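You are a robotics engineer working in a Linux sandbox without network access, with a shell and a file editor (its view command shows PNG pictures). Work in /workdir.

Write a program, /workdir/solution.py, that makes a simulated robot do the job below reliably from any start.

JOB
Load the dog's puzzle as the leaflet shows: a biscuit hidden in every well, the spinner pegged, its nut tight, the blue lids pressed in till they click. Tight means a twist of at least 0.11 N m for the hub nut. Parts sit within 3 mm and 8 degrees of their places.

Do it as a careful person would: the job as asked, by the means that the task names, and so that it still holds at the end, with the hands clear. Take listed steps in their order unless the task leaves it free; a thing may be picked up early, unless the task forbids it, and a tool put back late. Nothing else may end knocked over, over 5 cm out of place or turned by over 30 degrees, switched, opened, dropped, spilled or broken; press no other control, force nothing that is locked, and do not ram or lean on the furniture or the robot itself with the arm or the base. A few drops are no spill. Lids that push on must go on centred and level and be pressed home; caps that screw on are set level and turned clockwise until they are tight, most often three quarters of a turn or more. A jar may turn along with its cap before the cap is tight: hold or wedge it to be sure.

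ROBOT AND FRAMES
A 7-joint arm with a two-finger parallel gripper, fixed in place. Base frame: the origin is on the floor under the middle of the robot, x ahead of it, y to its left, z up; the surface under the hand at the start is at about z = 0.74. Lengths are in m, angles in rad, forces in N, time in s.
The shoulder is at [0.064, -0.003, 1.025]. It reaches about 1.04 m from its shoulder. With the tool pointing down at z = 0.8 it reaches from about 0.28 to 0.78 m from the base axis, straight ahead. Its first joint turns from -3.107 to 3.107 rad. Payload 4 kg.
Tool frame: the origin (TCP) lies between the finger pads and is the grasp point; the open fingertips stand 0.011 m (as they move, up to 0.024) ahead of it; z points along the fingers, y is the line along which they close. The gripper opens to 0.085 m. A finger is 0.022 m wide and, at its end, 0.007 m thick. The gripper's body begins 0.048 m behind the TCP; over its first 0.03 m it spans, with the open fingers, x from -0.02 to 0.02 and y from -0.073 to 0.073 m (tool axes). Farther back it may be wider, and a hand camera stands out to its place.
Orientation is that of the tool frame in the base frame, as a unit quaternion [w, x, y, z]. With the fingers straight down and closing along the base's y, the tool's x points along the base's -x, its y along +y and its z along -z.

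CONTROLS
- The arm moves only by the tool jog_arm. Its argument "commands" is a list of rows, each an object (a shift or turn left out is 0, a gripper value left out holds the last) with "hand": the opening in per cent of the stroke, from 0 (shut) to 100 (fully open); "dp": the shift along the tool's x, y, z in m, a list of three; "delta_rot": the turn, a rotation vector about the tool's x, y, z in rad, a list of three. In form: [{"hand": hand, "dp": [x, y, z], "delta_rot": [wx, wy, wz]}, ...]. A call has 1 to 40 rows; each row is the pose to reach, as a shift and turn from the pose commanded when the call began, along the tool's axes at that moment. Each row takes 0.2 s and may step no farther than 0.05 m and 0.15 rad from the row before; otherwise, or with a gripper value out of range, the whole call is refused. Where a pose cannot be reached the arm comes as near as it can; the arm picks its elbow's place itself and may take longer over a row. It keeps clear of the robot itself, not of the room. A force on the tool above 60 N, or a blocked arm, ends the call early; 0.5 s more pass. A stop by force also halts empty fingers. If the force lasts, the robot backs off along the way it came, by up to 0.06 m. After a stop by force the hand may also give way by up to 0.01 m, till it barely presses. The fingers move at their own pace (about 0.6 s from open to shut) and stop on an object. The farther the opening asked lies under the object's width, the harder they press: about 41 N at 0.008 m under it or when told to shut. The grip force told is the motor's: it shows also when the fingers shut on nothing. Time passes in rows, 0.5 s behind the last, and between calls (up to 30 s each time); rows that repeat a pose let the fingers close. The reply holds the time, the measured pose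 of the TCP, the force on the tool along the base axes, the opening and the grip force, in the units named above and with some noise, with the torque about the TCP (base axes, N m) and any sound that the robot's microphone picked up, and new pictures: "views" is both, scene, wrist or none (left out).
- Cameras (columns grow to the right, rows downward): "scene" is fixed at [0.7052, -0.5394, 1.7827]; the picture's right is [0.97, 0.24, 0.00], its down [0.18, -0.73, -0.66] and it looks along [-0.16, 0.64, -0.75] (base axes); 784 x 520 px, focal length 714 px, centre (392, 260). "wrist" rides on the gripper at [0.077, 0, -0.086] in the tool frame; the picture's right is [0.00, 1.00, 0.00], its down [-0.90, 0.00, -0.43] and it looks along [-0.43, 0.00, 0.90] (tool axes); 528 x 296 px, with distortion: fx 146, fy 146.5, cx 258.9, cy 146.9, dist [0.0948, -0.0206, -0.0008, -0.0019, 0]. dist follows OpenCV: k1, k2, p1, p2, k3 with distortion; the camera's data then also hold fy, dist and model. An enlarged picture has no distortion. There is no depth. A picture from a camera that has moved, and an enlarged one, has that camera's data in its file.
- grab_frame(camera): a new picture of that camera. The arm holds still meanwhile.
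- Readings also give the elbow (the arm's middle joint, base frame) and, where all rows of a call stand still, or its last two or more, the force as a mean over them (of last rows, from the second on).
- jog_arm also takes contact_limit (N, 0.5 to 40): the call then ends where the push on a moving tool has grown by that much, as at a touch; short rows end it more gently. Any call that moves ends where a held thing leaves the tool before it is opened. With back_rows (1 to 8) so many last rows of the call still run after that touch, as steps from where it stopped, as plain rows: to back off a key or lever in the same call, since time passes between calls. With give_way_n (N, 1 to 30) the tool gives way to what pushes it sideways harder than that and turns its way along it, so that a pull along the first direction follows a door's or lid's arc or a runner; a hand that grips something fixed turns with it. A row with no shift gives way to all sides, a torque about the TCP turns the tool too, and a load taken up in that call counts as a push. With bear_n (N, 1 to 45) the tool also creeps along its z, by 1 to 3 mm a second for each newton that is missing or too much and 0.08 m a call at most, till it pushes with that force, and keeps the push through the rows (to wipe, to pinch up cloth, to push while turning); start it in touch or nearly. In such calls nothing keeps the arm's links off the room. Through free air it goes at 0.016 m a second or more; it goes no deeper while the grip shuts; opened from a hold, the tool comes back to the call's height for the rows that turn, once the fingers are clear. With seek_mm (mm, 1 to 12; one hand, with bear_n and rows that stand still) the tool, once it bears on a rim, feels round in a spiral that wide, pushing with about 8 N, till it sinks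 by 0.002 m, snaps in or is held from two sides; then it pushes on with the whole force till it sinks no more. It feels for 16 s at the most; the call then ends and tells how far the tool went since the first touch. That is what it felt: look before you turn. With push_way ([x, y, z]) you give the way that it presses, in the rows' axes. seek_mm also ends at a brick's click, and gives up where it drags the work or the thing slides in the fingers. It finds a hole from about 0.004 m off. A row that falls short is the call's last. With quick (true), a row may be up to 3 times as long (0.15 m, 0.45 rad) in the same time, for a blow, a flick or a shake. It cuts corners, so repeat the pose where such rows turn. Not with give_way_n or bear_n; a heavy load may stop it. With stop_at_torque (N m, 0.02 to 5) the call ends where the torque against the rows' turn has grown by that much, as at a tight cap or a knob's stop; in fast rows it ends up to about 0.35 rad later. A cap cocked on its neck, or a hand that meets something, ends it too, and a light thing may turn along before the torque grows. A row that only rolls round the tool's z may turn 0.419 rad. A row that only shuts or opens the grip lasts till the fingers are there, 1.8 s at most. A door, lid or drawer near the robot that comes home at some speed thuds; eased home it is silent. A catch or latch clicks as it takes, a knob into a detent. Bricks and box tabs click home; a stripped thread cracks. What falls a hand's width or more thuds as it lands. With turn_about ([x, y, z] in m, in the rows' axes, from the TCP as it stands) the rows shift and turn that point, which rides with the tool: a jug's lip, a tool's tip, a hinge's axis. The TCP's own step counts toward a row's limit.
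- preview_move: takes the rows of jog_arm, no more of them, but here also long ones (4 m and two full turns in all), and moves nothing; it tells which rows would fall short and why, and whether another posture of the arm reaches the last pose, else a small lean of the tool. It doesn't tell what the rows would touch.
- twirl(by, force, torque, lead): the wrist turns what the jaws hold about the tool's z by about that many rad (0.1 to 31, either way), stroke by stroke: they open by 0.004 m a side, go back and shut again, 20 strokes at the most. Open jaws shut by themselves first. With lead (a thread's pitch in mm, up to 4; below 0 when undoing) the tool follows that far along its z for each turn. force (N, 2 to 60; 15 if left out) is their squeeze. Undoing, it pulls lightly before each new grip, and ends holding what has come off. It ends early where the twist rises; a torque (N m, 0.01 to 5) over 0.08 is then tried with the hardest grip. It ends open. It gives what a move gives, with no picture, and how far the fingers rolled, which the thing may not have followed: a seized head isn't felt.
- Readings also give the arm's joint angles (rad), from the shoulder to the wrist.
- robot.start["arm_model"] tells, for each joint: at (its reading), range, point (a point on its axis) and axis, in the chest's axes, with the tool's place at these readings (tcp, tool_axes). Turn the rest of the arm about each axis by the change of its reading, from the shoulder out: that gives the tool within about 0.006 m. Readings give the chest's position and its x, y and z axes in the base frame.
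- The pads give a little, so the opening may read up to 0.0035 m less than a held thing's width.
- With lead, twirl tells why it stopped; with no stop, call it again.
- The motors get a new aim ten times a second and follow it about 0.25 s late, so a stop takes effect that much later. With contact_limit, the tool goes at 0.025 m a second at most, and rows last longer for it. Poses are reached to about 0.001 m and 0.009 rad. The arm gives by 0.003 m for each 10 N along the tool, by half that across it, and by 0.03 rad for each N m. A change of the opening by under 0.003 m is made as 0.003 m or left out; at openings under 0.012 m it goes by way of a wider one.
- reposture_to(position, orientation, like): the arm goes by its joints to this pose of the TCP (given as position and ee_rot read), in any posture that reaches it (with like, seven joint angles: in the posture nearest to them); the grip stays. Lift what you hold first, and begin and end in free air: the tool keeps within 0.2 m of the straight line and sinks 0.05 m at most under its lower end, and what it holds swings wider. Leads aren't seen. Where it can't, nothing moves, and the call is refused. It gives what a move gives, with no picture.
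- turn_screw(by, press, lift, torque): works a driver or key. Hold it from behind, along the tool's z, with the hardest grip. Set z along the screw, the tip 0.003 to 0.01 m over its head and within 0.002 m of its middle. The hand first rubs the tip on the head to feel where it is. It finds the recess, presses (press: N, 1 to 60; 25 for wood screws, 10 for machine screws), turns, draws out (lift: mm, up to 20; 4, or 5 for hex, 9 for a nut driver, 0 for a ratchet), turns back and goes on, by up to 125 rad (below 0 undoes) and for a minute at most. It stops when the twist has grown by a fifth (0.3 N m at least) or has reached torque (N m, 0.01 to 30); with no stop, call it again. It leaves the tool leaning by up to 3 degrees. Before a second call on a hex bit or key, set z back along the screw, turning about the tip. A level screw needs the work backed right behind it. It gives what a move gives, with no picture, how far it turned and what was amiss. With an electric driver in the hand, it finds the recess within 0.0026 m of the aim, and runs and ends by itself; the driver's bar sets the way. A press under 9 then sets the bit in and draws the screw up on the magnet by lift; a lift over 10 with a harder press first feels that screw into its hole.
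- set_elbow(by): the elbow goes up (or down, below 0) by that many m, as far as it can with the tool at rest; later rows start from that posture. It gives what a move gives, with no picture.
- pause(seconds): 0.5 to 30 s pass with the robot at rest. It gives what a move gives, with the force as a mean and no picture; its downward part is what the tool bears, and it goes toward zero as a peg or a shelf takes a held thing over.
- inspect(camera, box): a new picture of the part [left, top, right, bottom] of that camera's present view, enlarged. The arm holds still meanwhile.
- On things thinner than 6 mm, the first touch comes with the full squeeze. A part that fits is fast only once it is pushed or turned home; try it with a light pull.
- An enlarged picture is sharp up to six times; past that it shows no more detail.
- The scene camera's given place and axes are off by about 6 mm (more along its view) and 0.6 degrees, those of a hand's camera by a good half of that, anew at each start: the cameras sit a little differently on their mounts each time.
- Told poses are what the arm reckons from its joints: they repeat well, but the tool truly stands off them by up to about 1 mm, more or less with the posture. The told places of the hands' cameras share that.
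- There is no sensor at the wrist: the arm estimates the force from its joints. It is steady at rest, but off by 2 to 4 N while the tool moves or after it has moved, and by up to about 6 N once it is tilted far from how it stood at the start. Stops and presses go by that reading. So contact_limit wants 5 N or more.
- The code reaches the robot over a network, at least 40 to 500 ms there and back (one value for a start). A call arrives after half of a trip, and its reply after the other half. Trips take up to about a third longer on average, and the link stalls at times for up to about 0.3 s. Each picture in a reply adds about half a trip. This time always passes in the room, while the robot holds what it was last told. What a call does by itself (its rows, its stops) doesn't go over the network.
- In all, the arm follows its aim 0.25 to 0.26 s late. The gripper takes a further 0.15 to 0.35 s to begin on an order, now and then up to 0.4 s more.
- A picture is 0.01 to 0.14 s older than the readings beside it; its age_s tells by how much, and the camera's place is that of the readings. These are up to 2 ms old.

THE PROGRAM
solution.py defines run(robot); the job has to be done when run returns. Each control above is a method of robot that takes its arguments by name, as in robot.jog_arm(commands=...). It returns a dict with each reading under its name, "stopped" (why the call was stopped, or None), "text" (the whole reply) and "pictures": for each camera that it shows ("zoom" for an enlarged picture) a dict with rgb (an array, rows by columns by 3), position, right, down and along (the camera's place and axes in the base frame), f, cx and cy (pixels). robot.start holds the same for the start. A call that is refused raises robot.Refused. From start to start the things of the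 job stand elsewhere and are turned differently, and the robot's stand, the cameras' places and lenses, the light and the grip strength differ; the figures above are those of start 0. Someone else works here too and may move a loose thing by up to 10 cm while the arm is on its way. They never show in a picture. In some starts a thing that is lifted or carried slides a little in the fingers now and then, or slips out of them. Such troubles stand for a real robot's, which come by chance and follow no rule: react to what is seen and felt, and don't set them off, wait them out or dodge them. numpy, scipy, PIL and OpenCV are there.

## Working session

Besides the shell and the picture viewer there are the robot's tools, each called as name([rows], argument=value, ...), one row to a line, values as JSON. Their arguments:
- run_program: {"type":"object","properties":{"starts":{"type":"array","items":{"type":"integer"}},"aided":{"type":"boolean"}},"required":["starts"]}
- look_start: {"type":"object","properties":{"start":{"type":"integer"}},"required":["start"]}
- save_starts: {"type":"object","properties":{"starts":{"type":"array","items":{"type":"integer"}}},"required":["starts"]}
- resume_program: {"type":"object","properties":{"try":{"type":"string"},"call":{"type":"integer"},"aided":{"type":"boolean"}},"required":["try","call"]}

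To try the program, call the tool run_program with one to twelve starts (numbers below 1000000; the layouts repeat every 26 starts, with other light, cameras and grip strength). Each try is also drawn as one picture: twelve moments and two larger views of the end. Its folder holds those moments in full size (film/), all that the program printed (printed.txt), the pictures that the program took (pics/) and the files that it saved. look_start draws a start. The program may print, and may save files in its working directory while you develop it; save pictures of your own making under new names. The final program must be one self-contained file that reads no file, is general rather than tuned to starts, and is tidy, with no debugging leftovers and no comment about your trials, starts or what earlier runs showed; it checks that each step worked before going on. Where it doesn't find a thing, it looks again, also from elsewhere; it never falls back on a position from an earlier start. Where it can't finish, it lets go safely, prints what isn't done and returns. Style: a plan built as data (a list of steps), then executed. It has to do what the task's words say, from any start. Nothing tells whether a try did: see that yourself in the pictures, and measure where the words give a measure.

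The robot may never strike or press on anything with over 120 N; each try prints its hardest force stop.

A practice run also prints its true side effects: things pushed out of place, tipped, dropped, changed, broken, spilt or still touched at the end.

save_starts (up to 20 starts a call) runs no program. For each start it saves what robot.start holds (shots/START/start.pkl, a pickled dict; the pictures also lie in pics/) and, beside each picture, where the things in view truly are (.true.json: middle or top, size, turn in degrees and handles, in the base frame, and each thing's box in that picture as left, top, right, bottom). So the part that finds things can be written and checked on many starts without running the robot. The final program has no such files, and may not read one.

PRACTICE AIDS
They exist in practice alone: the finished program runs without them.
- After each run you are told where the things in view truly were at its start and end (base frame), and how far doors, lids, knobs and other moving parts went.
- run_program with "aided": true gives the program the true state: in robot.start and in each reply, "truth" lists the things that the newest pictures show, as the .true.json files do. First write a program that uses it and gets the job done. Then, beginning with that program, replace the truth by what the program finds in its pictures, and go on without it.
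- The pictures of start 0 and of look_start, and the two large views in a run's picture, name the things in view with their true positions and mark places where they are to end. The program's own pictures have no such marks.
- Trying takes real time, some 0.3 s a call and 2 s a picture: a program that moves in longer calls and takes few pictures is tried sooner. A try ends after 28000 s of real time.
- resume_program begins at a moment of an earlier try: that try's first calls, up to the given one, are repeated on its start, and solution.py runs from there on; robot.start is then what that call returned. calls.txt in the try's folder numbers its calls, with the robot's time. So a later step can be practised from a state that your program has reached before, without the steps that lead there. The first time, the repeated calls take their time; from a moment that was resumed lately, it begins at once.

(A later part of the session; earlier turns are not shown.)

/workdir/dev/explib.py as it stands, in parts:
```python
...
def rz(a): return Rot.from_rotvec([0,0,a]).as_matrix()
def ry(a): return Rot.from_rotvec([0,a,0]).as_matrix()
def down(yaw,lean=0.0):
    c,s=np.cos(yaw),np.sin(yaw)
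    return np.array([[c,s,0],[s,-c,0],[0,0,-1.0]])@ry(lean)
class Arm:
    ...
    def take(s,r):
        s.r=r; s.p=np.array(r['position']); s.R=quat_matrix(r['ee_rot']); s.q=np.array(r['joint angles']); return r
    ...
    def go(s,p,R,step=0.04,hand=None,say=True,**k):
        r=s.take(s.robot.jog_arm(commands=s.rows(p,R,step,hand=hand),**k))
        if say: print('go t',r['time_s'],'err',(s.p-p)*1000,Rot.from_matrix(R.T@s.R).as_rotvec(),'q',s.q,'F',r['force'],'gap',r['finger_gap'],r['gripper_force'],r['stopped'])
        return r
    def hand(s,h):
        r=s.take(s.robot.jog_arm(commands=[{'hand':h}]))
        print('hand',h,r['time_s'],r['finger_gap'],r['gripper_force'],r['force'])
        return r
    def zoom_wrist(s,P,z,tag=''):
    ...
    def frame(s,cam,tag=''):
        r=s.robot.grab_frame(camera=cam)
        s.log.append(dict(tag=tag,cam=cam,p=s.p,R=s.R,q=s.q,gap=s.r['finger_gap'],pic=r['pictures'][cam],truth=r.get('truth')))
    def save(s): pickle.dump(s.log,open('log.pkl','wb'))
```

```bash
cd /workdir; head -c 3000 runs/005_start0/printed.txt; ls runs/005_start0; python3 - <<'E'
import pickle,numpy as np,cv2
L=pickle.load(open('/workdir/runs/005_start0/log.pkl','rb'))
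g=[l['pic']['rgb'][...,::-1] for l in L if l['tag'].startswith('grip')]
h=[l['pic']['rgb'][...,::-1] for l in L if l['tag'].startswith('hand') and l['cam']=='scene']
ims=[m[:,130:650] for m in [g[0],g[1],g[2],g[6],h[1],h[3]]]
cv2.imwrite('/workdir/pics/a.png',np.vstack([np.hstack(ims[:3]),np.hstack(ims[3:])]))
w=[l['pic']['rgb'][...,::-1] for l in L if l['cam']=='wrist']
ims=w[:4]+w[-7:-2]
cv2.imwrite('/workdir/pics/b.png',np.vstack([np.hstack(ims[:3]),np.hstack(ims[3:6]),np.hstack(ims[6:])]))
E
```

```text
<class 'list'> {'name': 'dog puzzle board', 'centre': [0.543, 0.39, 0.774], 'size': [0.28, 0.156, 0.068], 'yaw': 140.0, 'tilt': 0, 'foot_top_z': [0.74, 0.809]}
would fall short: row 1 (row 1: joint 4 at its end (1 is at the shoulder); short by 0.219 m and 0.0 rad; no clear posture reaches the last pose from here)
go t 2.6 err [-1.1  0.5  1.1] [-0.0016 -0.0023 -0.0006] q [ 0.588  0.442 -0.051  1.436  0.021  1.262  2.854] F [-1.0, -0.8, 1.7] gap 0.0852 0.1 None
time_s: 2.6
position: [0.4489, 0.2805, 1.0011]
ee_rot: [0.001, -0.174, 0.985, 0.001]
force: [-1.0, -0.8, 1.7]
torque: [0.28, -0.17, -0.03]
finger_gap: 0.0852
gripper_force: 0.1
joint angles: [0.588, 0.442, -0.051, 1.436, 0.021, 1.262, 2.854]
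elbow: [0.213, 0.0951, 1.4049]
joints allow a turn about the tool's z of: [6.283, -1.047]
chest position: [-0.0001, -0.0002, 1.0247]
chest axes: [[1.0, 0.0, 0.0], [0.0, 1.0, 0.0], [0.0, 0.0, 1.0]]
go t 4.1 err [ 1.  -0.2 -0.8] [-0.0016 -0.0023 -0.0006] q [ 0.585  0.447 -0.051  1.435  0.021  1.258  2.855] F [2.1, -0.8, 0.4] gap 0.0852 0.1 None
go t 5.2 err [0.1 0.  0.8] [ 0.0052  0.005  -0.0026] q [ 0.569  0.545 -0.065  1.543  0.042  1.063  2.848] F [0.8, -1.1, 1.1] gap 0.0852 0.1 None
go t 5.9 err [-0.2 -0.6 -1. ] [-0.0013 -0.0043  0.0073] q [ 0.564  0.538 -0.065  1.56   0.037  1.04   2.845] F [-1.0, -3.1, 1.1] gap 0.0852 0.1 None
go t 8.5 err [0.1 0.2 0.5] [ 0.0016  0.0011 -0.0064] q [-0.026  0.899 -1.26   1.525  0.869  1.361  3.058] F [-1.1, 0.2, -0.2] gap 0.0852 0.1 None
go t 9.2 err [0.  0.4 0.5] [0.0016 0.0011 0.0019] q [-0.024  0.897 -1.257  1.525  0.866  1.358  3.051] F [-1.1, -1.0, -0.4] gap 0.0852 0.1 None
go t 11.4 err [-2.1 -0.3 -0.7] [-0.0045  0.0003  0.5434] q [ 0.047  1.457 -2.049  1.532  1.457  2.051  3.058] F [-0.4, -0.8, 0.6] gap 0.0852 0.0 None
go t 12.1 err [-3.1 -0.1 -0.9] [0.0055 0.0015 0.5349] q [ 0.045  1.456 -2.047  1.546  1.459  2.047  3.058] F [-1.5, -1.3, -1.7] gap 0.0852 0.0 None
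go t 13.3 err [-4.3 -0.3 -1.1] [0.0047 0.004  1.4076] q [ 0.045  1.456 -2.047  1.55   1.457  2.047  3.054] F [0.8, -1.3, -0.9] gap 0.0852 0.2 None
go t 14.1 err [-4.2 -0.3 -1.1] [0.0047 0.0039 1.3977] q [ 0.045  1.456 -2.047  1.548  1.457  2.047  3.063] F [-0.1, -1.1, -1.5] gap 0.0852 0.0 None
go t 15.3 err [-5.5  0.5 -0.9] [0.003  0.0064 2.2703] q [ 0.047  1.454 -2.047  1.552  1.456  2.046  3.058] F [0.7, -0.7, -0.1] gap 0.0852 0.1 None
go t 16.1 err [-6.4  0.2 -0.9] [0.003  0.0064 2.2633] q [ 0.045  1.454 -2.047  1.555  1.454  2.046  3.063] F [0.0, -0.4, 0.8] gap 0.0852 0.0 None
go t 17.3 err [-8.  -0.1 -1.6] [0.0022 0.0199 3.126 ] q [ 0.044  1.456 -2.047  1.571  1.456  2.042  3.061] F [-0.9, -3.5, 0.8] gap 0.0852 0.0 None
go t 18.0 err [-9.2 -0.6 -1.4] [0.0044 0.0221 3.126 ] q [ 0.044  1.454 -2.047  1.574  1.454  2.042  3.058] F [-0.2, -1.9, 0.6] gap 0.0852 0.1 None
go t 22.9 err [ 0.1  0.7 -0.2] [-0.0008 -0.0018 -0.0035] q [-0.052  1.019 -1.442  1.525  1.012  1.485  0.86 ] F [-0.1, -1.3, 0.5] gap 0.0852 0.1 None
go t 23.7 err [ 0.4 -0.3 -0.2] [-0.calls.txt
film
film.png
log.pkl
pics
printed.txt
solution.py
```

View /workdir/pics/a.png

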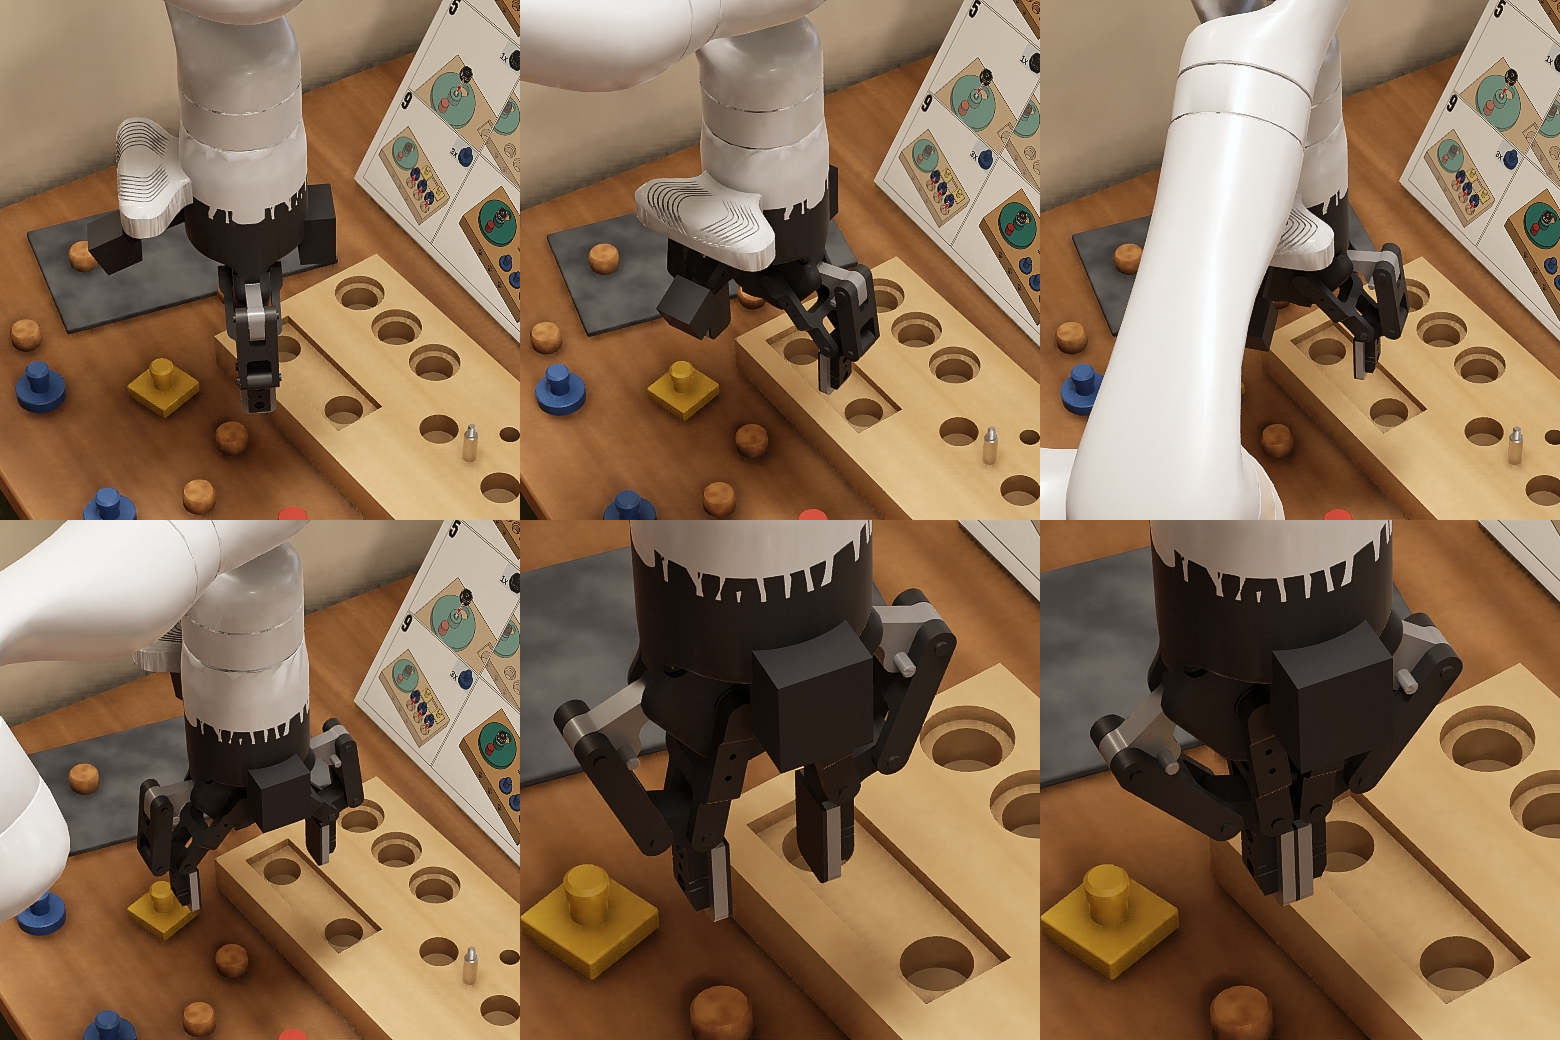

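View /workdir/pics/b.png

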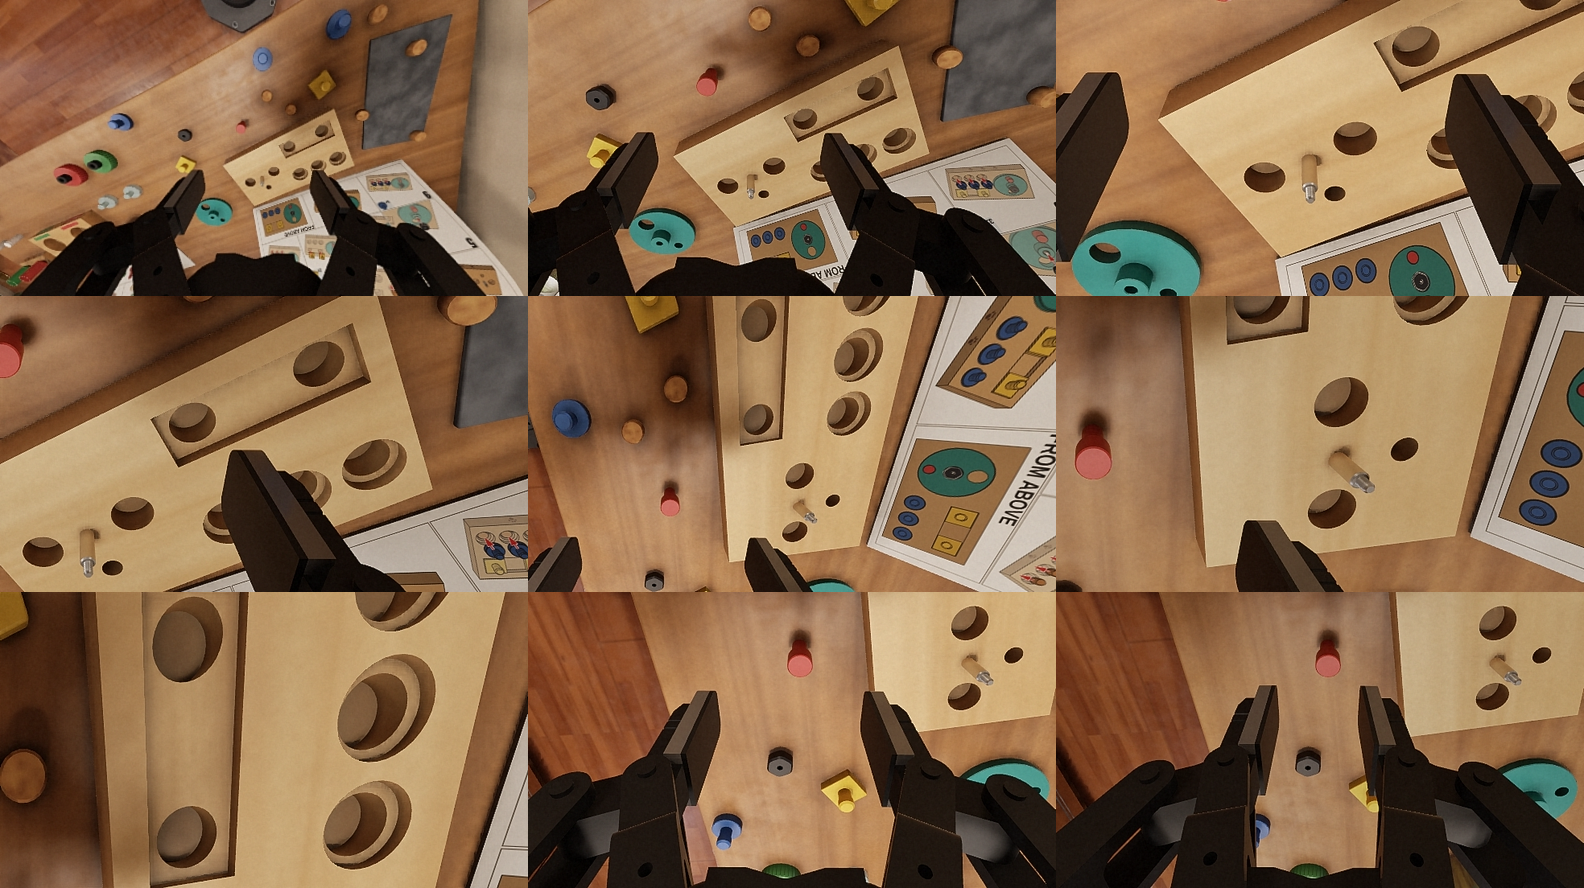

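```bash
cd /workdir; cat dev/explib.py > solution.py; cat >> solution.py <<'E'
def run(robot):
    a=Arm(robot)
    R=down(np.radians(150))
    def rep(tag,p):
        print(tag,a.r['time_s'],'err',(a.p-p)*1000,Rot.from_matrix(R.T@a.R).as_rotvec()*1000,'F',a.r['force'],a.q)
    p=np.array([0.45,0.28,0.95])
    a.go(p,R,say=False); rep('arrive',p)
    for i in range(2):
        a.take(robot.pause(seconds=1)); rep('pause',p)
    for i in range(2):
        a.take(robot.jog_arm(commands=[{}])); rep('zero',p)
    cmd=p.copy()
    for d in [[0.3,0,0]]*5+[[-0.3,0,0]]*5+[[0,0.3,0]]*5+[[0,-0.3,0]]*5+[[0,0,-0.3]]*5+[[0,0,-5]]*4+[[0,0,5]]*2+[[0,0,-30]]+[[0,0,30]]:
        d=np.array(d)/1000; cmd=cmd+d
        a.take(robot.jog_arm(commands=[{'dp':(R.T@d).tolist()}])); rep('step %s'%(d*1000),cmd)
    for k in range(4):
        d=np.array([0,0,-0.04 if k%2==0 else 0.04]); cmd=cmd+d
        a.take(robot.jog_arm(commands=[{'dp':(R.T@d*i/10).tolist()} for i in range(1,11)])); rep('slow %s'%(d*1000),cmd)
    a.hand(0)
    tgt=np.array([0.53,0.2,0.79])
    d=tgt-cmd; cmd=tgt
    a.take(robot.jog_arm(commands=[{'dp':(R.T@d*i/10).tolist()} for i in range(1,11)])); rep('over table',cmd)
    for lim in (6,12):
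        a.take(robot.jog_arm(commands=[{'dp':[0,0,0.002*i]} for i in range(1,21)],contact_limit=lim)); rep('touch',cmd); print(a.r['text'])
        a.take(robot.pause(seconds=1)); rep('pause',cmd)
        a.take(robot.jog_arm(commands=[{}])); rep('zero',cmd)
        a.take(robot.jog_arm(commands=[{'dp':[0,0,0.001]}])); rep('1mm',cmd)
        a.take(robot.jog_arm(commands=[{'dp':[0,0,0.002]}])); rep('2mm',cmd)
        a.take(robot.jog_arm(commands=[{'dp':[0,0,-0.02]}])); rep('up20',cmd)
E
```

```text
(no output)
```

run_program(starts=[0])

```text
start 0: the program ran to its end; ended at 63 s after 56 calls; force stops 0; side effects: none; picture: runs/006_start0/film.png
truly, at the start (base frame, m): dog puzzle board middle [0.543, 0.39, 0.774], turned 140.0 degrees; dog biscuit middle [0.174, 0.429, 0.747], turned 36.0 degrees; dog biscuit middle [0.412, 0.284, 0.747], turned 138.0 degrees; dog biscuit middle [0.378, 0.496, 0.751], turned -134.0 degrees; dog biscuit middle [0.234, 0.412, 0.747], turned 149.0 degrees; dog biscuit middle [0.251, 0.503, 0.753], turned 18.0 degrees; dog biscuit middle [0.379, 0.635, 0.753], turned 10.0 degrees; dog biscuit middle [0.42, 0.345, 0.747], turned -129.0 degrees; spinner lid middle [0.797, 0.258, 0.752], turned 150.0 degrees; lock peg middle [0.49, 0.253, 0.761], turned -168.0 degrees; square slider middle [0.354, 0.384, 0.755], turned -117.0 degrees; square slider middle [0.649, 0.148, 0.755], turned 168.0 degrees; hub nut middle [0.563, 0.134, 0.748], turned -145.0 degrees; pop lid middle [0.354, 0.252, 0.755], turned -84.0 degrees; pop lid middle [0.264, 0.36, 0.755], turned 42.0 degrees; pop lid middle [0.582, 0.002, 0.755], turned -130.0 degrees
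truly, at the end (base frame, m): dog puzzle board middle [0.543, 0.39, 0.774], turned 140.0 degrees; dog biscuit middle [0.174, 0.429, 0.747], turned 36.0 degrees; dog biscuit middle [0.412, 0.284, 0.747], turned 138.0 degrees; dog biscuit middle [0.378, 0.496, 0.751], turned -134.0 degrees; dog biscuit middle [0.234, 0.412, 0.747], turned 149.0 degrees; dog biscuit middle [0.251, 0.503, 0.753], turned 18.0 degrees; spinner lid middle [0.797, 0.258, 0.752], turned 150.0 degrees; lock peg middle [0.49, 0.253, 0.761], turned -168.0 degrees; square slider middle [0.354, 0.384, 0.755], turned -117.0 degrees; square slider middle [0.649, 0.148, 0.755], turned 168.0 degrees; hub nut middle [0.563, 0.134, 0.748], turned -145.0 degrees; pop lid middle [0.354, 0.252, 0.755], turned -84.0 degrees; pop lid middle [0.264, 0.36, 0.755], turned 42.0 degrees; pop lid middle [0.582, 0.002, 0.755], turned -130.0 degrees; green jar lid middle [0.707, -0.043, 0.754], turned 45.0 degrees; glass weight middle [0.785, 0.028, 0.754], turned -45.0 degrees
 1.5]
torque: [0.1, -0.17, 0.02]
finger_gap: 0.0
gripper_force: 32.8
joint angles: [0.445, 0.815, 0.075, 1.623, -0.087, 0.705, 2.29]
elbow: [0.3388, 0.1269, 1.3132]
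joints allow a turn about the tool's z of: [6.109, -1.745]
chest position: [-0.0001, -0.0002, 1.0247]
chest axes: [[1.0, 0.0, 0.0], [0.0, 1.0, 0.0], [0.0, 0.0, 1.0]]
stopped in row 16: the force on the tool changed by as much as was asked; the commanded pose now lies on the row's line, as far along as the tool got
pause 51.5 err [ -0.4   0.3 -25.5] [-3.8622  1.0349  2.2422] F [-1.2, -0.2, 0.9] [ 0.445  0.815  0.075  1.623 -0.089  0.705  2.29 ]
zero 52.3 err [ -0.3   0.3 -25.5] [-3.8622  1.0349  2.2422] F [-1.1, -0.2, 0.9] [ 0.445  0.815  0.075  1.623 -0.089  0.705  2.29 ]
1mm 53.1 err [ -0.4   0.3 -25.6] [-3.8622  1.0349  2.2422] F [-1.6, -0.4, 3.1] [ 0.445  0.815  0.075  1.623 -0.087  0.703  2.29 ]
2mm 53.8 err [ -0.4   0.3 -25.6] [-3.8622  1.0349  2.2422] F [-2.9, -0.8, 7.0] [ 0.445  0.815  0.075  1.623 -0.087  0.703  2.29 ]
up20 54.6 err [ 0.3  0.3 -8.9] [-3.8622  1.0349  2.2422] F [-0.2, -1.2, 0.6] [ 0.443  0.785  0.073  1.614 -0.08   0.742  2.283]
touch 57.7 err [  0.1   0.3 -25.8] [-1.4137  2.4486  2.2422] F [-0.5, -1.4, 1.8] [ 0.438  0.815  0.065  1.621 -0.075  0.707  2.279]
time_s: 57.7
position: [0.5301, 0.2003, 0.7642]
ee_rot: [-0.001, 0.26, 0.966, 0.001]
force: [-0.5, -1.4, 1.8]
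torque: [0.24, 0.08, 0.07]
finger_gap: 0.0
gripper_force: 33.0
joint angles: [0.438, 0.815, 0.065, 1.621, -0.075, 0.707, 2.279]
elbow: [0.34, 0.1249, 1.3132]
joints allow a turn about the tool's z of: [6.109, -1.745]
chest position: [-0.0001, -0.0002, 1.0247]
chest axes: [[1.0, 0.0, 0.0], [0.0, 1.0, 0.0], [0.0, 0.0, 1.0]]
stopped in row 13: the force on the tool changed by as much as was asked; the commanded pose now lies on the row's line, as far along as the tool got
pause 59.3 err [  0.4   0.4 -25.8] [-3.8622  1.0349  2.2422] F [-0.1, -1.4, 0.9] [ 0.438  0.815  0.065  1.621 -0.075  0.705  2.279]
zero 60.0 err [  0.4   0.4 -25.8] [-3.8622  1.0349  2.2422] F [-0.1, -1.4, 0.9] [ 0.438  0.815  0.065  1.621 -0.075  0.705  2.279]
1mm 60.9 err [  0.4   0.4 -25.9] [-3.8622  1.0349  2.2422] F [-0.6, -1.5, 3.1] [ 0.438  0.815  0.065  1.621 -0.075  0.705  2.279]
2mm 61.7 err [  0.4   0.4 -25.9] [-3.8622  1.0349  2.2422] F [-1.7, -2.1, 6.8] [ 0.438  0.815  0.065  1.621 -0.075  0.703  2.279]
up20 62.5 err [ 0.5 -0.1 -9.3] [-3.8622  1.0349  2.2422] F [-1.6, -0.7, -0.4] [ 0.436  0.785  0.061  1.614 -0.068  0.74   2.274]
```

```bash
cd /workdir; cut -c1-170 runs/006_start0/printed.txt
```

```text
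arrive 1.8 err [ 0.3  0.6 -0.5] [-1.4147  2.4503  4.6941] F [-1.5, -1.2, -0.1] [ 0.682  0.489  0.101  1.536 -0.058  1.121  2.046]
pause 3.3 err [0.5 0.1 0.6] [-3.8622  1.0349  2.2422] F [-1.0, -0.5, 1.4] [ 0.684  0.485  0.101  1.538 -0.056  1.121  2.046]
pause 4.9 err [0.5 0.1 0.5] [-3.8622  1.0349  2.2422] F [-0.9, -0.4, 1.4] [ 0.684  0.485  0.101  1.538 -0.056  1.121  2.046]
zero 5.7 err [0.5 0.1 0.5] [-3.8622  1.0349  2.2422] F [-0.9, -0.5, 1.4] [ 0.684  0.485  0.101  1.538 -0.056  1.121  2.046]
zero 6.4 err [0.5 0.1 0.5] [-3.8622  1.0349  2.2422] F [-0.9, -0.5, 1.4] [ 0.684  0.485  0.101  1.538 -0.056  1.121  2.046]
step [0.3 0.  0. ] 7.2 err [0.2 0.2 0.5] [-3.8622  1.0349  2.2422] F [-1.0, -0.4, 1.4] [ 0.684  0.485  0.101  1.538 -0.056  1.121  2.046]
step [0.3 0.  0. ] 8.0 err [-0.1  0.1  0.5] [-3.8622  1.0349  2.2422] F [-0.8, -0.5, 1.4] [ 0.684  0.485  0.101  1.538 -0.056  1.121  2.046]
step [0.3 0.  0. ] 8.7 err [-0.4  0.1  0.5] [-3.8622  1.0349  2.2422] F [-0.9, -0.5, 1.3] [ 0.684  0.485  0.101  1.538 -0.056  1.121  2.046]
step [0.3 0.  0. ] 9.5 err [0.2 0.2 0.4] [-3.8622  1.0349  2.2422] F [-0.2, -1.4, 0.7] [ 0.682  0.487  0.101  1.534 -0.056  1.121  2.047]
step [0.3 0.  0. ] 10.3 err [-0.1  0.3  0.4] [-3.8622  1.0349  2.2422] F [-0.2, -1.3, 0.7] [ 0.682  0.487  0.101  1.534 -0.056  1.121  2.047]
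step [-0.3  0.   0. ] 11.0 err [0.2 0.3 0.5] [-3.8622  1.0349  2.2422] F [-0.2, -1.4, 0.6] [ 0.682  0.487  0.101  1.534 -0.056  1.121  2.047]
step [-0.3  0.   0. ] 11.8 err [0.5 0.3 0.4] [-3.8622  1.0349  2.2422] F [-0.2, -1.4, 0.7] [ 0.682  0.487  0.101  1.534 -0.056  1.121  2.047]
step [-0.3  0.   0. ] 12.6 err [-0.1  0.2  0.6] [-3.8622  1.0349  2.2422] F [-1.4, -0.3, 1.4] [ 0.684  0.485  0.101  1.538 -0.054  1.119  2.046]
step [-0.3  0.   0. ] 13.3 err [0.2 0.1 0.6] [-3.8622  1.0349  2.2422] F [-1.4, -0.2, 1.5] [ 0.684  0.485  0.101  1.538 -0.054  1.121  2.046]
step [-0.3  0.   0. ] 14.1 err [0.5 0.1 0.5] [-3.8622  1.0349  2.2422] F [-1.5, -0.3, 1.4] [ 0.684  0.485  0.101  1.538 -0.054  1.121  2.046]
step [0.  0.3 0. ] 14.9 err [ 0.5 -0.2  0.6] [-3.8622  1.0349  2.2422] F [-1.4, -0.3, 1.5] [ 0.684  0.485  0.101  1.538 -0.054  1.121  2.046]
step [0.  0.3 0. ] 15.6 err [0.3 0.7 0.7] [-3.8622  1.0349  2.2422] F [-0.7, -0.8, 1.0] [ 0.686  0.485  0.099  1.536 -0.054  1.121  2.044]
step [0.  0.3 0. ] 16.4 err [0.4 0.3 0.6] [-3.8622  1.0349  2.2422] F [-0.8, -0.7, 1.1] [ 0.686  0.485  0.099  1.536 -0.054  1.121  2.044]
step [0.  0.3 0. ] 17.2 err [ 0.4 -0.   0.7] [-3.8622  1.0349  2.2422] F [-0.8, -0.8, 1.1] [ 0.686  0.485  0.099  1.536 -0.054  1.121  2.044]
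step [0.  0.3 0. ] 17.9 err [ 0.4 -0.3  0.7] [-3.8622  1.0349  2.2422] F [-0.7, -0.8, 1.0] [ 0.686  0.485  0.099  1.536 -0.054  1.121  2.044]
step [ 0.  -0.3  0. ] 18.7 err [ 0.4 -0.   0.7] [-3.8622  1.0349  2.2422] F [-0.8, -0.8, 1.1] [ 0.686  0.485  0.099  1.536 -0.054  1.121  2.044]
step [ 0.  -0.3  0. ] 19.5 err [0.4 0.3 0.7] [-3.8622  1.0349  2.2422] F [-0.7, -0.8, 1.1] [ 0.686  0.485  0.099  1.536 -0.054  1.121  2.044]
step [ 0.  -0.3  0. ] 20.2 err [0.4 0.6 0.7] [-3.8622  1.0349  2.2422] F [-0.8, -0.8, 1.0] [ 0.686  0.485  0.099  1.536 -0.054  1.121  2.044]
step [ 0.  -0.3  0. ] 21.0 err [0.4 0.9 0.7] [-3.8622  1.0349  2.2422] F [-0.8, -0.9, 1.0] [ 0.686  0.485  0.099  1.536 -0.054  1.121  2.044]
step [ 0.  -0.3  0. ] 21.8 err [0.6 0.1 0.5] [-3.8622  1.0349  2.2422] F [-0.6, -0.2, 1.0] [ 0.682  0.485  0.099  1.538 -0.054  1.121  2.046]
step [ 0.   0.  -0.3] 22.6 err [0.5 0.2 0.8] [-3.8622  1.0349  2.2422] F [-0.6, -0.1, 1.0] [ 0.684  0.485  0.099  1.538 -0.054  1.121  2.046]
step [ 0.   0.  -0.3] 23.3 err [0.4 0.2 0.2] [-3.8622  1.0349  2.2422] F [-1.3, -0.8, 0.6] [ 0.682  0.487  0.099  1.539 -0.054  1.117  2.046]
step [ 0.   0.  -0.3] 24.1 err [0.4 0.2 0.6] [-3.8622  1.0349  2.2422] F [-1.4, -0.7, 0.6] [ 0.682  0.487  0.099  1.538 -0.054  1.117  2.046]
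step [ 0.   0.  -0.3] 24.8 err [0.4 0.2 1. ] [-3.8622  1.0349  2.2422] F [-1.4, -0.8, 0.7] [ 0.682  0.487  0.099  1.538 -0.054  1.117  2.046]
step [ 0.   0.  -0.3] 25.6 err [0.5 0.1 0.2] [-3.8622  1.0349  2.2422] F [-1.1, -2.3, 1.1] [ 0.682  0.487  0.099  1.539 -0.054  1.115  2.046]
step [ 0.  0. -5.] 26.4 err [-0.3  0.1 -0.2] [-3.8622  1.0349  2.2422] F [0.5, -1.0, 1.3] [ 0.682  0.492  0.098  1.552 -0.054  1.1    2.046]
step [ 0.  0. -5.] 27.1 err [-0.3  0.1 -0.3] [-1.4137  2.4486  2.2422] F [-0.4, -0.6, 1.6] [ 0.681  0.497  0.096  1.559 -0.054  1.086  2.046]
step [ 0.  0. -5.] 27.9 err [0.1 0.1 0.1] [-3.8622  1.0349  2.2422] F [0.1, -1.3, 1.6] [ 0.681  0.503  0.094  1.567 -0.054  1.072  2.046]
step [ 0.  0. -5.] 28.7 err [0.4 0.4 0.3] [-3.8622  1.0349  2.2422] F [-0.4, -1.5, 1.2] [ 0.679  0.51   0.093  1.574 -0.054  1.059  2.046]
step [0. 0. 5.] 29.4 err [0.2 0.  0.2] [-3.8622  1.0349  2.2422] F [-0.9, -1.0, 1.2] [ 0.679  0.503  0.093  1.566 -0.054  1.073  2.044]
step [0. 0. 5.] 30.2 err [-0.2 -0.1  0.3] [-3.8622  1.0349  2.2422] F [-0.5, -1.2, 0.5] [ 0.679  0.496  0.091  1.559 -0.052  1.086  2.044]
step [  0.   0. -30.] 31.0 err [-0.1  0.2  0.6] [-3.8622  1.0349  2.2422] F [-0.2, -1.2, 0.5] [ 0.674  0.532  0.082  1.606 -0.052  1.004  2.042]
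step [ 0.  0. 30.] 31.7 err [-0.2  0.3 -0.1] [-3.8622  1.0349  2.2422] F [-0.1, -1.4, 1.2] [ 0.67   0.496  0.077  1.559 -0.045  1.084  2.035]
slow [  0.   0. -40.] 34.3 err [-0.2  0.3  0.5] [-1.4137  2.4486  2.2422] F [0.1, -1.4, 1.1] [ 0.684  0.546  0.099  1.62  -0.065  0.977  2.054]
slow [ 0.  0. 40.] 36.9 err [-0.3  0.6  0.9] [-3.8622  1.0349  2.2422] F [-0.6, -1.0, -0.9] [ 0.681  0.496  0.093  1.557 -0.052  1.087  2.042]
slow [  0.   0. -40.] 39.5 err [-0.2  0.7 -0.2] [-1.4137  2.4486  2.2422] F [-0.5, -2.2, 1.9] [ 0.672  0.546  0.08   1.62  -0.052  0.976  2.044]
slow [ 0.  0. 40.] 42.0 err [-0.1  0.   0.5] [-3.8622  1.0349  2.2422] F [1.1, -1.3, 0.4] [ 0.667  0.496  0.073  1.559 -0.042  1.086  2.035]
hand 0 43.6 0.0 32.7 [1.1, -1.3, 0.4]
over table 46.1 err [ 0.2  0.  -0.1] [-3.8622  1.0349  2.2422] F [1.6, 0.2, 0.8] [ 0.452  0.77   0.087  1.611 -0.093  0.764  2.295]
touch 50.0 err [ -0.5   0.2 -25.5] [-1.9311  0.5174  2.2422] F [-1.4, -0.3, 1.5] [ 0.445  0.815  0.075  1.623 -0.087  0.705  2.29 ]
time_s: 50.0
position: [0.5295, 0.2002, 0.7645]
ee_rot: [0.0, 0.26, 0.966, 0.001]
force: [-1.4, -0.3, 1.5]
torque: [0.1, -0.17, 0.02]
finger_gap: 0.0
gripper_force: 32.8
joint angles: [0.445, 0.815, 0.075, 1.623, -0.087, 0.705, 2.29]
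elbow: [0.3388, 0.1269, 1.3132]
joints allow a turn about the tool's z of: [6.109, -1.745]
chest position: [-0.0001, -0.0002, 1.0247]
chest axes: [[1.0, 0.0, 0.0], [0.0, 1.0, 0.0], [0.0, 0.0, 1.0]]
stopped in row 16: the force on the tool changed by as much as was asked; the commanded pose now lies on the row's line, as far along as the tool got
pause 51.5 err [ -0.4   0.3 -25.5] [-3.8622  1.0349  2.2422] F [-1.2, -0.2, 0.9] [ 0.445  0.815  0.075  1.623 -0.089  0.705  2.29 ]
zero 52.3 err [ -0.3   0.3 -25.5] [-3.8622  1.0349  2.2422] F [-1.1, -0.2, 0.9] [ 0.445  0.815  0.075  1.623 -0.089  0.705  2.29 ]
1mm 53.1 err [ -0.4   0.3 -25.6] [-3.8622  1.0349  2.2422] F [-1.6, -0.4, 3.1] [ 0.445  0.815  0.075  1.623 -0.087  0.703  2.29 ]
2mm 53.8 err [ -0.4   0.3 -25.6] [-3.8622  1.0349  2.2422] F [-2.9, -0.8, 7.0] [ 0.445  0.815  0.075  1.623 -0.087  0.703  2.29 ]
up20 54.6 err [ 0.3  0.3 -8.9] [-3.8622  1.0349  2.2422] F [-0.2, -1.2, 0.6] [ 0.443  0.785  0.073  1.614 -0.08   0.742  2.283]
touch 57.7 err [  0.1   0.3 -25.8] [-1.4137  2.4486  2.2422] F [-0.5, -1.4, 1.8] [ 0.438  0.815  0.065  1.621 -0.075  0.707  2.279]
time_s: 57.7
position: [0.5301, 0.2003, 0.7642]
ee_rot: [-0.001, 0.26, 0.966, 0.001]
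force: [-0.5, -1.4, 1.8]
torque: [0.24, 0.08, 0.07]
finger_gap: 0.0
gripper_force: 33.0
joint angles: [0.438, 0.815, 0.065, 1.621, -0.075, 0.707, 2.279]
elbow: [0.34, 0.1249, 1.3132]
joints allow a turn about the tool's z of: [6.109, -1.745]
chest position: [-0.0001, -0.0002, 1.0247]
chest axes: [[1.0, 0.0, 0.0], [0.0, 1.0, 0.0], [0.0, 0.0, 1.0]]
stopped in row 13: the force on the tool changed by as much as was asked; the commanded pose now lies on the row's line, as far along as the tool got
pause 59.3 err [  0.4   0.4 -25.8] [-3.8622  1.0349  2.2422] F [-0.1, -1.4, 0.9] [ 0.438  0.815  0.065  1.621 -0.075  0.705  2.279]
zero 60.0 err [  0.4   0.4 -25.8] [-3.8622  1.0349  2.2422] F [-0.1, -1.4, 0.9] [ 0.438  0.815  0.065  1.621 -0.075  0.705  2.279]
1mm 60.9 err [  0.4   0.4 -25.9] [-3.8622  1.0349  2.2422] F [-0.6, -1.5, 3.1] [ 0.438  0.815  0.065  1.621 -0.075  0.705  2.279]
2mm 61.7 err [  0.4   0.4 -25.9] [-3.8622  1.0349  2.2422] F [-1.7, -2.1, 6.8] [ 0.438  0.815  0.065  1.621 -0.075  0.703  2.279]
up20 62.5 err [ 0.5 -0.1 -9.3] [-3.8622  1.0349  2.2422] F [-1.6, -0.7, -0.4] [ 0.436  0.785  0.061  1.614 -0.068  0.74   2.274]
```

```bash
cd /workdir; python3 - <<'E'
import pickle,numpy as np,cv2
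L=pickle.load(open('/workdir/runs/005_start0/log.pkl','rb'))
seen={}
for l in L:
    for t in l['truth'] or []:
        seen[t['name']]=t
for k,t in seen.items(): print(t)
print(L[0]['truth'][0].keys())
E
cat >> dev/explib.py <<'E'
def canonical(p,R):
    W=np.array(p)-0.3095*R[:,2]-[0.06,0,1.025]
    q1=np.arctan2(W[1],W[0]); r=np.hypot(W[0],W[1]); d=np.hypot(r,W[2]); l1,l2=0.4208,0.3143
    q4=np.arccos(np.clip((d*d-l1*l1-l2*l2)/(2*l1*l2),-1,1))
    q2=np.arctan2(r,W[2])-np.arctan2(l2*np.sin(q4),l1+l2*np.cos(q4))
    M=(rz(q1)@ry(q2+q4)).T@R
    q6=np.arccos(M[2,2]); q5=-np.arctan2(M[1,2],M[0,2]); q7=-np.arctan2(-M[2,1],M[2,0])
    return np.array([q1,q2,0,q4,q5,q6,q7])
def mquat(R):
    q=Rot.from_matrix(R).as_quat(); return [q[3],q[0],q[1],q[2]]
def fly(a,p,R,hand=None):
    p=np.array(p,float)
    az0=np.arctan2(a.p[1],a.p[0]-0.06); az1=np.arctan2(p[1],p[0]-0.06)
    wrap=lambda x:(x+np.pi)%(2*np.pi)-np.pi
    y0=np.arctan2(a.R[0,1],-a.R[1,1]); y1=np.arctan2(R[0,1],-R[1,1])
    y0=az0+wrap(y0-az0); y1=az1+wrap(y1-az1)
    l0=Rot.from_matrix(down(y0).T@a.R).as_rotvec(); l1=Rot.from_matrix(down(y1).T@R).as_rotvec()
    n=int(max(2,np.ceil(np.linalg.norm(p-a.p)/0.04),np.ceil((abs(y1-y0)+np.linalg.norm(l1-l0))/0.13)))
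    poses=[(a.p+(p-a.p)*k/n,down(y0+(y1-y0)*k/n)@Rot.from_rotvec(l0+(l1-l0)*k/n).as_matrix()) for k in range(1,n+1)]+[(p,R)]*2
    p0,R0=getattr(a,'cmd',(a.p,a.R))
    for i in range(0,len(poses),20):
        rows=[{'dp':(R0.T@(pp-p0)).tolist(),'delta_rot':Rot.from_matrix(R0.T@RR).as_rotvec().tolist()} for pp,RR in poses[i:i+20]]
        if hand is not None:
            for r in rows: r['hand']=hand
        a.take(a.robot.jog_arm(commands=rows)); p0,R0=poses[i:i+20][-1]
    a.cmd=(p,R)
    print('fly',(a.p-p)*1000,Rot.from_matrix(R.T@a.R).as_rotvec()*1000,a.q,canonical(p,R),a.r['stopped'])
E
cat dev/explib.py > solution.py; cat >> solution.py <<'E'
def run(robot):
    a=Arm(robot)
    T=robot.start['truth']
    b=[t for t in T if 'board' in t['name']][0]
    B=np.array(b['centre']); B[2]=0.77
    az=np.arctan2(B[1],B[0]-0.06); out=np.array([np.cos(az),np.sin(az),0])
    home=B-0.17*out+[0,0,0.30]
    a.go(home,a.R,say=False)
    R=down(az+2.0)
    r=a.take(robot.reposture_to(position=home.tolist(),orientation=mquat(R),like=canonical(home,R).tolist())); print(r['text'])
    a.frame('scene','scene')
    for y in (2.0,1.0,0,-1.0,-2.0):
        fly(a,home,down(az+y)); a.frame('wrist','survey')
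    for h in (100,60,30):
        a.hand(h); a.zoom_wrist(a.p+a.R[:,2]*0.01,2.5,'finger')
    a.hand(100)
    ex=np.array([np.cos(np.radians(b['yaw'])),np.sin(np.radians(b['yaw'])),0])
    for y,lean,hh,back in ((-2.4,0,0.10,0.0),(-1.5,0,0.18,0.03),(-0.5,0.0,0.12,0.10),(0.3,0.35,0.15,0.08),(1.4,0,0.09,0.03),(2.4,0,0.17,0.03)):
        R=down(az+y,lean)
        fly(a,B-back*out+[0,0,hh],R)
        a.zoom_wrist(B,1.4,'board')
        for s in (-0.07,0.07):
            a.zoom_wrist(B+s*ex,2.8,'board')
    for name in ('spinner lid','hub nut','lock peg','square slider','pop lid','dog biscuit'):
        c=min([t for t in T if t['name']==name],key=lambda t:np.hypot(t['centre'][0]-B[0]+0.15*out[0],t['centre'][1]-B[1]+0.15*out[1]))
        P=np.array(c['centre']); az=np.arctan2(P[1],P[0]-0.06)
        if np.hypot(P[0]-0.06,P[1])>0.71: continue
        fly(a,[a.p[0],a.p[1],0.92],a.R)
        for y in (2.2,0.6,-1.4):
            fly(a,[P[0],P[1],0.92],down(az+y))
            if name!='spinner lid': fly(a,[P[0],P[1],0.86],down(az+y))
            a.zoom_wrist(P,3.5 if name=='spinner lid' else 6,name)
            a.log[-1]['thing']=c
            fly(a,[P[0],P[1],0.92],down(az+y))
    a.save()
    print('\n'*300+' '*2500)
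E
```

```text
{'name': 'dog puzzle board', 'centre': [0.543, 0.39, 0.774], 'size': [0.28, 0.156, 0.068], 'yaw': 140.0, 'tilt': 0, 'foot_top_z': [0.74, 0.809]}
{'name': 'dog biscuit', 'centre': [0.42, 0.345, 0.747], 'size': [0.024, 0.024, 0.015], 'yaw': -129.0, 'tilt': 0, 'foot_top_z': [0.74, 0.755]}
{'name': 'spinner lid', 'centre': [0.797, 0.258, 0.752], 'size': [0.112, 0.112, 0.025], 'yaw': 150.0, 'tilt': 0, 'foot_top_z': [0.74, 0.765]}
{'name': 'lock peg', 'centre': [0.49, 0.253, 0.761], 'size': [0.021, 0.021, 0.043], 'yaw': -168.0, 'tilt': 0, 'foot_top_z': [0.74, 0.783]}
{'name': 'square slider', 'centre': [0.649, 0.148, 0.755], 'size': [0.04, 0.04, 0.031], 'yaw': 168.0, 'tilt': 0, 'foot_top_z': [0.74, 0.771]}
{'name': 'hub nut', 'centre': [0.563, 0.134, 0.748], 'size': [0.03, 0.03, 0.017], 'yaw': -145.0, 'tilt': 0, 'foot_top_z': [0.74, 0.757]}
{'name': 'pop lid', 'centre': [0.582, 0.002, 0.755], 'size': [0.038, 0.038, 0.031], 'yaw': -130.0, 'tilt': 0, 'foot_top_z': [0.74, 0.771]}
dict_keys(['name', 'centre', 'size', 'yaw', 'tilt', 'foot_top_z'])
```

run_program(starts=[1,18,15], aided=true)

```text
start 1: the program ran to its end; ended at 207 s after 124 calls; force stops 0; side effects: none; picture: runs/007_start1/film.png
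truly, at the start (base frame, m): dog puzzle board middle [0.612, 0.21, 0.774], turned -91.0 degrees; dog biscuit middle [0.404, 0.23, 0.747], turned -44.0 degrees; dog biscuit middle [0.421, 0.477, 0.753], turned -41.0 degrees; dog biscuit middle [0.445, 0.316, 0.747], turned 168.0 degrees; dog biscuit middle [0.408, 0.389, 0.747], turned 164.0 degrees; dog biscuit middle [0.72, 0.502, 0.747], turned 73.0 degrees; dog biscuit middle [0.476, 0.612, 0.747], turned -168.0 degrees; dog biscuit middle [0.692, 0.583, 0.747], turned 147.0 degrees; spinner lid middle [0.606, -0.042, 0.752], turned -30.0 degrees; lock peg middle [0.409, 0.048, 0.761], turned -152.0 degrees; square slider middle [0.383, 0.124, 0.755], turned -103.0 degrees; square slider middle [0.413, -0.063, 0.755], turned 100.0 degrees; hub nut middle [0.752, -0.012, 0.748], turned -80.0 degrees; pop lid middle [0.486, 0.389, 0.755], turned 150.0 degrees; pop lid middle [0.48, 0.24, 0.755], turned 56.0 degrees; pop lid middle [0.486, 0.142, 0.755], turned -87.0 degrees
truly, at the end (base frame, m): dog puzzle board middle [0.612, 0.21, 0.774], turned -91.0 degrees; dog biscuit middle [0.404, 0.23, 0.747], turned -44.0 degrees; dog biscuit middle [0.421, 0.477, 0.753], turned -41.0 degrees; dog biscuit middle [0.445, 0.316, 0.747], turned 168.0 degrees; dog biscuit middle [0.408, 0.389, 0.747], turned 164.0 degrees; dog biscuit middle [0.72, 0.502, 0.747], turned 73.0 degrees; dog biscuit middle [0.476, 0.612, 0.747], turned -168.0 degrees; dog biscuit middle [0.692, 0.583, 0.747], turned 147.0 degrees; spinner lid middle [0.606, -0.042, 0.752], turned -30.0 degrees; lock peg middle [0.409, 0.048, 0.761], turned -152.0 degrees; square slider middle [0.383, 0.124, 0.755], turned -103.0 degrees; square slider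 middle [0.413, -0.063, 0.755], turned 100.0 degrees; hub nut middle [0.752, -0.012, 0.748], turned -80.0 degrees; pop lid middle [0.486, 0.389, 0.755], turned 150.0 degrees; pop lid middle [0.48, 0.24, 0.755], turned 56.0 degrees; pop lid middle [0.486, 0.142, 0.755], turned -87.0 degrees

start 18: the program ran to its end; ended at 187 s after 124 calls; force stops 0; side effects: none; picture: runs/007_start18/film.png
truly, at the start (base frame, m): dog puzzle board middle [0.557, 0.357, 0.774], turned 145.0 degrees; dog biscuit middle [0.307, 0.365, 0.753], turned -128.0 degrees; dog biscuit middle [0.375, 0.453, 0.753], turned 165.0 degrees; dog biscuit middle [0.31, 0.504, 0.753], turned 159.0 degrees; dog biscuit middle [0.278, 0.541, 0.747], turned 161.0 degrees; dog biscuit middle [0.361, 0.231, 0.747], turned -127.0 degrees; dog biscuit middle [0.409, 0.25, 0.747], turned 38.0 degrees; dog biscuit middle [0.278, 0.33, 0.747], turned 72.0 degrees; spinner lid middle [0.699, 0.156, 0.752], turned 147.0 degrees; lock peg middle [0.621, 0.095, 0.761], turned -56.0 degrees; square slider middle [0.728, 0.007, 0.755], turned -43.0 degrees; square slider middle [0.577, 0.05, 0.755], turned -88.0 degrees; hub nut middle [0.674, -0.038, 0.748], turned -128.0 degrees; pop lid middle [0.346, 0.295, 0.755], turned 32.0 degrees; pop lid middle [0.451, 0.209, 0.755], turned 73.0 degrees; pop lid middle [0.557, 0.145, 0.755], turned -85.0 degrees
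truly, at the end (base frame, m): dog puzzle board middle [0.557, 0.357, 0.774], turned 145.0 degrees; dog biscuit middle [0.307, 0.365, 0.753], turned -128.0 degrees; dog biscuit middle [0.375, 0.453, 0.753], turned 165.0 degrees; dog biscuit middle [0.31, 0.504, 0.753], turned 159.0 degrees; dog biscuit middle [0.278, 0.541, 0.747], turned 161.0 degrees; dog biscuit middle [0.361, 0.231, 0.747], turned -127.0 degrees; dog biscuit middle [0.409, 0.25, 0.747], turned 38.0 degrees; dog biscuit middle [0.278, 0.33, 0.747], turned 72.0 degrees; spinner lid middle [0.699, 0.156, 0.752], turned 147.0 degrees; lock peg middle [0.621, 0.095, 0.761], turned -56.0 degrees; square slider middle [0.728, 0.007, 0.755], turned -43.0 degrees; square slider middle [0.577, 0.05, 0.755], turned -88.0 degrees; hub nut middle [0.674, -0.038, 0.748], turned -128.0 degrees; pop lid middle [0.346, 0.295, 0.755], turned 32.0 degrees; pop lid middle [0.451, 0.209, 0.755], turned 73.0 degrees; pop lid middle [0.557, 0.145, 0.755], turned -85.0 degrees

start 15: the program ran to its end; ended at 200 s after 124 calls; force stops 0; side effects: none; picture: runs/007_start15/film.png
truly, at the start (base frame, m): dog puzzle board middle [0.496, 0.377, 0.774], turned -46.0 degrees; dog biscuit middle [0.3, 0.435, 0.747], turned 131.0 degrees; dog biscuit middle [0.285, 0.562, 0.753], turned -32.0 degrees; dog biscuit middle [0.211, 0.307, 0.747], turned -122.0 degrees; dog biscuit middle [0.28, 0.227, 0.747], turned 148.0 degrees; dog biscuit middle [0.093, 0.536, 0.747], turned 158.0 degrees; dog biscuit middle [0.357, 0.625, 0.747], turned 147.0 degrees; dog biscuit middle [0.123, 0.418, 0.747], turned -116.0 degrees; spinner lid middle [0.704, 0.196, 0.752], turned -123.0 degrees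; lock peg middle [0.577, 0.174, 0.761], turned -96.0 degrees; square slider middle [0.533, 0.115, 0.755], turned -58.0 degrees; square slider middle [0.301, 0.305, 0.755], turned 144.0 degrees; hub nut middle [0.402, 0.284, 0.748], turned -106.0 degrees; pop lid middle [0.435, 0.082, 0.755], turned 15.0 degrees; pop lid middle [0.474, 0.205, 0.755], turned 65.0 degrees; pop lid middle [0.62, 0.059, 0.755], turned 33.0 degrees
truly, at the end (base frame, m): dog puzzle board middle [0.496, 0.377, 0.774], turned -46.0 degrees; dog biscuit middle [0.3, 0.435, 0.747], turned 131.0 degrees; dog biscuit middle [0.285, 0.562, 0.753], turned -32.0 degrees; dog biscuit middle [0.211, 0.307, 0.747], turned -122.0 degrees; dog biscuit middle [0.28, 0.227, 0.747], turned 148.0 degrees; dog biscuit middle [0.093, 0.536, 0.747], turned 158.0 degrees; dog biscuit middle [0.357, 0.625, 0.747], turned 147.0 degrees; dog biscuit middle [0.123, 0.418, 0.747], turned -116.0 degrees; spinner lid middle [0.704, 0.196, 0.752], turned -123.0 degrees; lock peg middle [0.577, 0.174, 0.761], turned -96.0 degrees; square slider middle [0.533, 0.115, 0.755], turned -58.0 degrees; square slider middle [0.301, 0.305, 0.755], turned 144.0 degrees; hub nut middle [0.402, 0.284, 0.748], turned -106.0 degrees; pop lid middle [0.435, 0.082, 0.755], turned 15.0 degrees; pop lid middle [0.474, 0.205, 0.755], turned 65.0 degrees; pop lid middle [0.62, 0.059, 0.755], turned 33.0 degrees
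```

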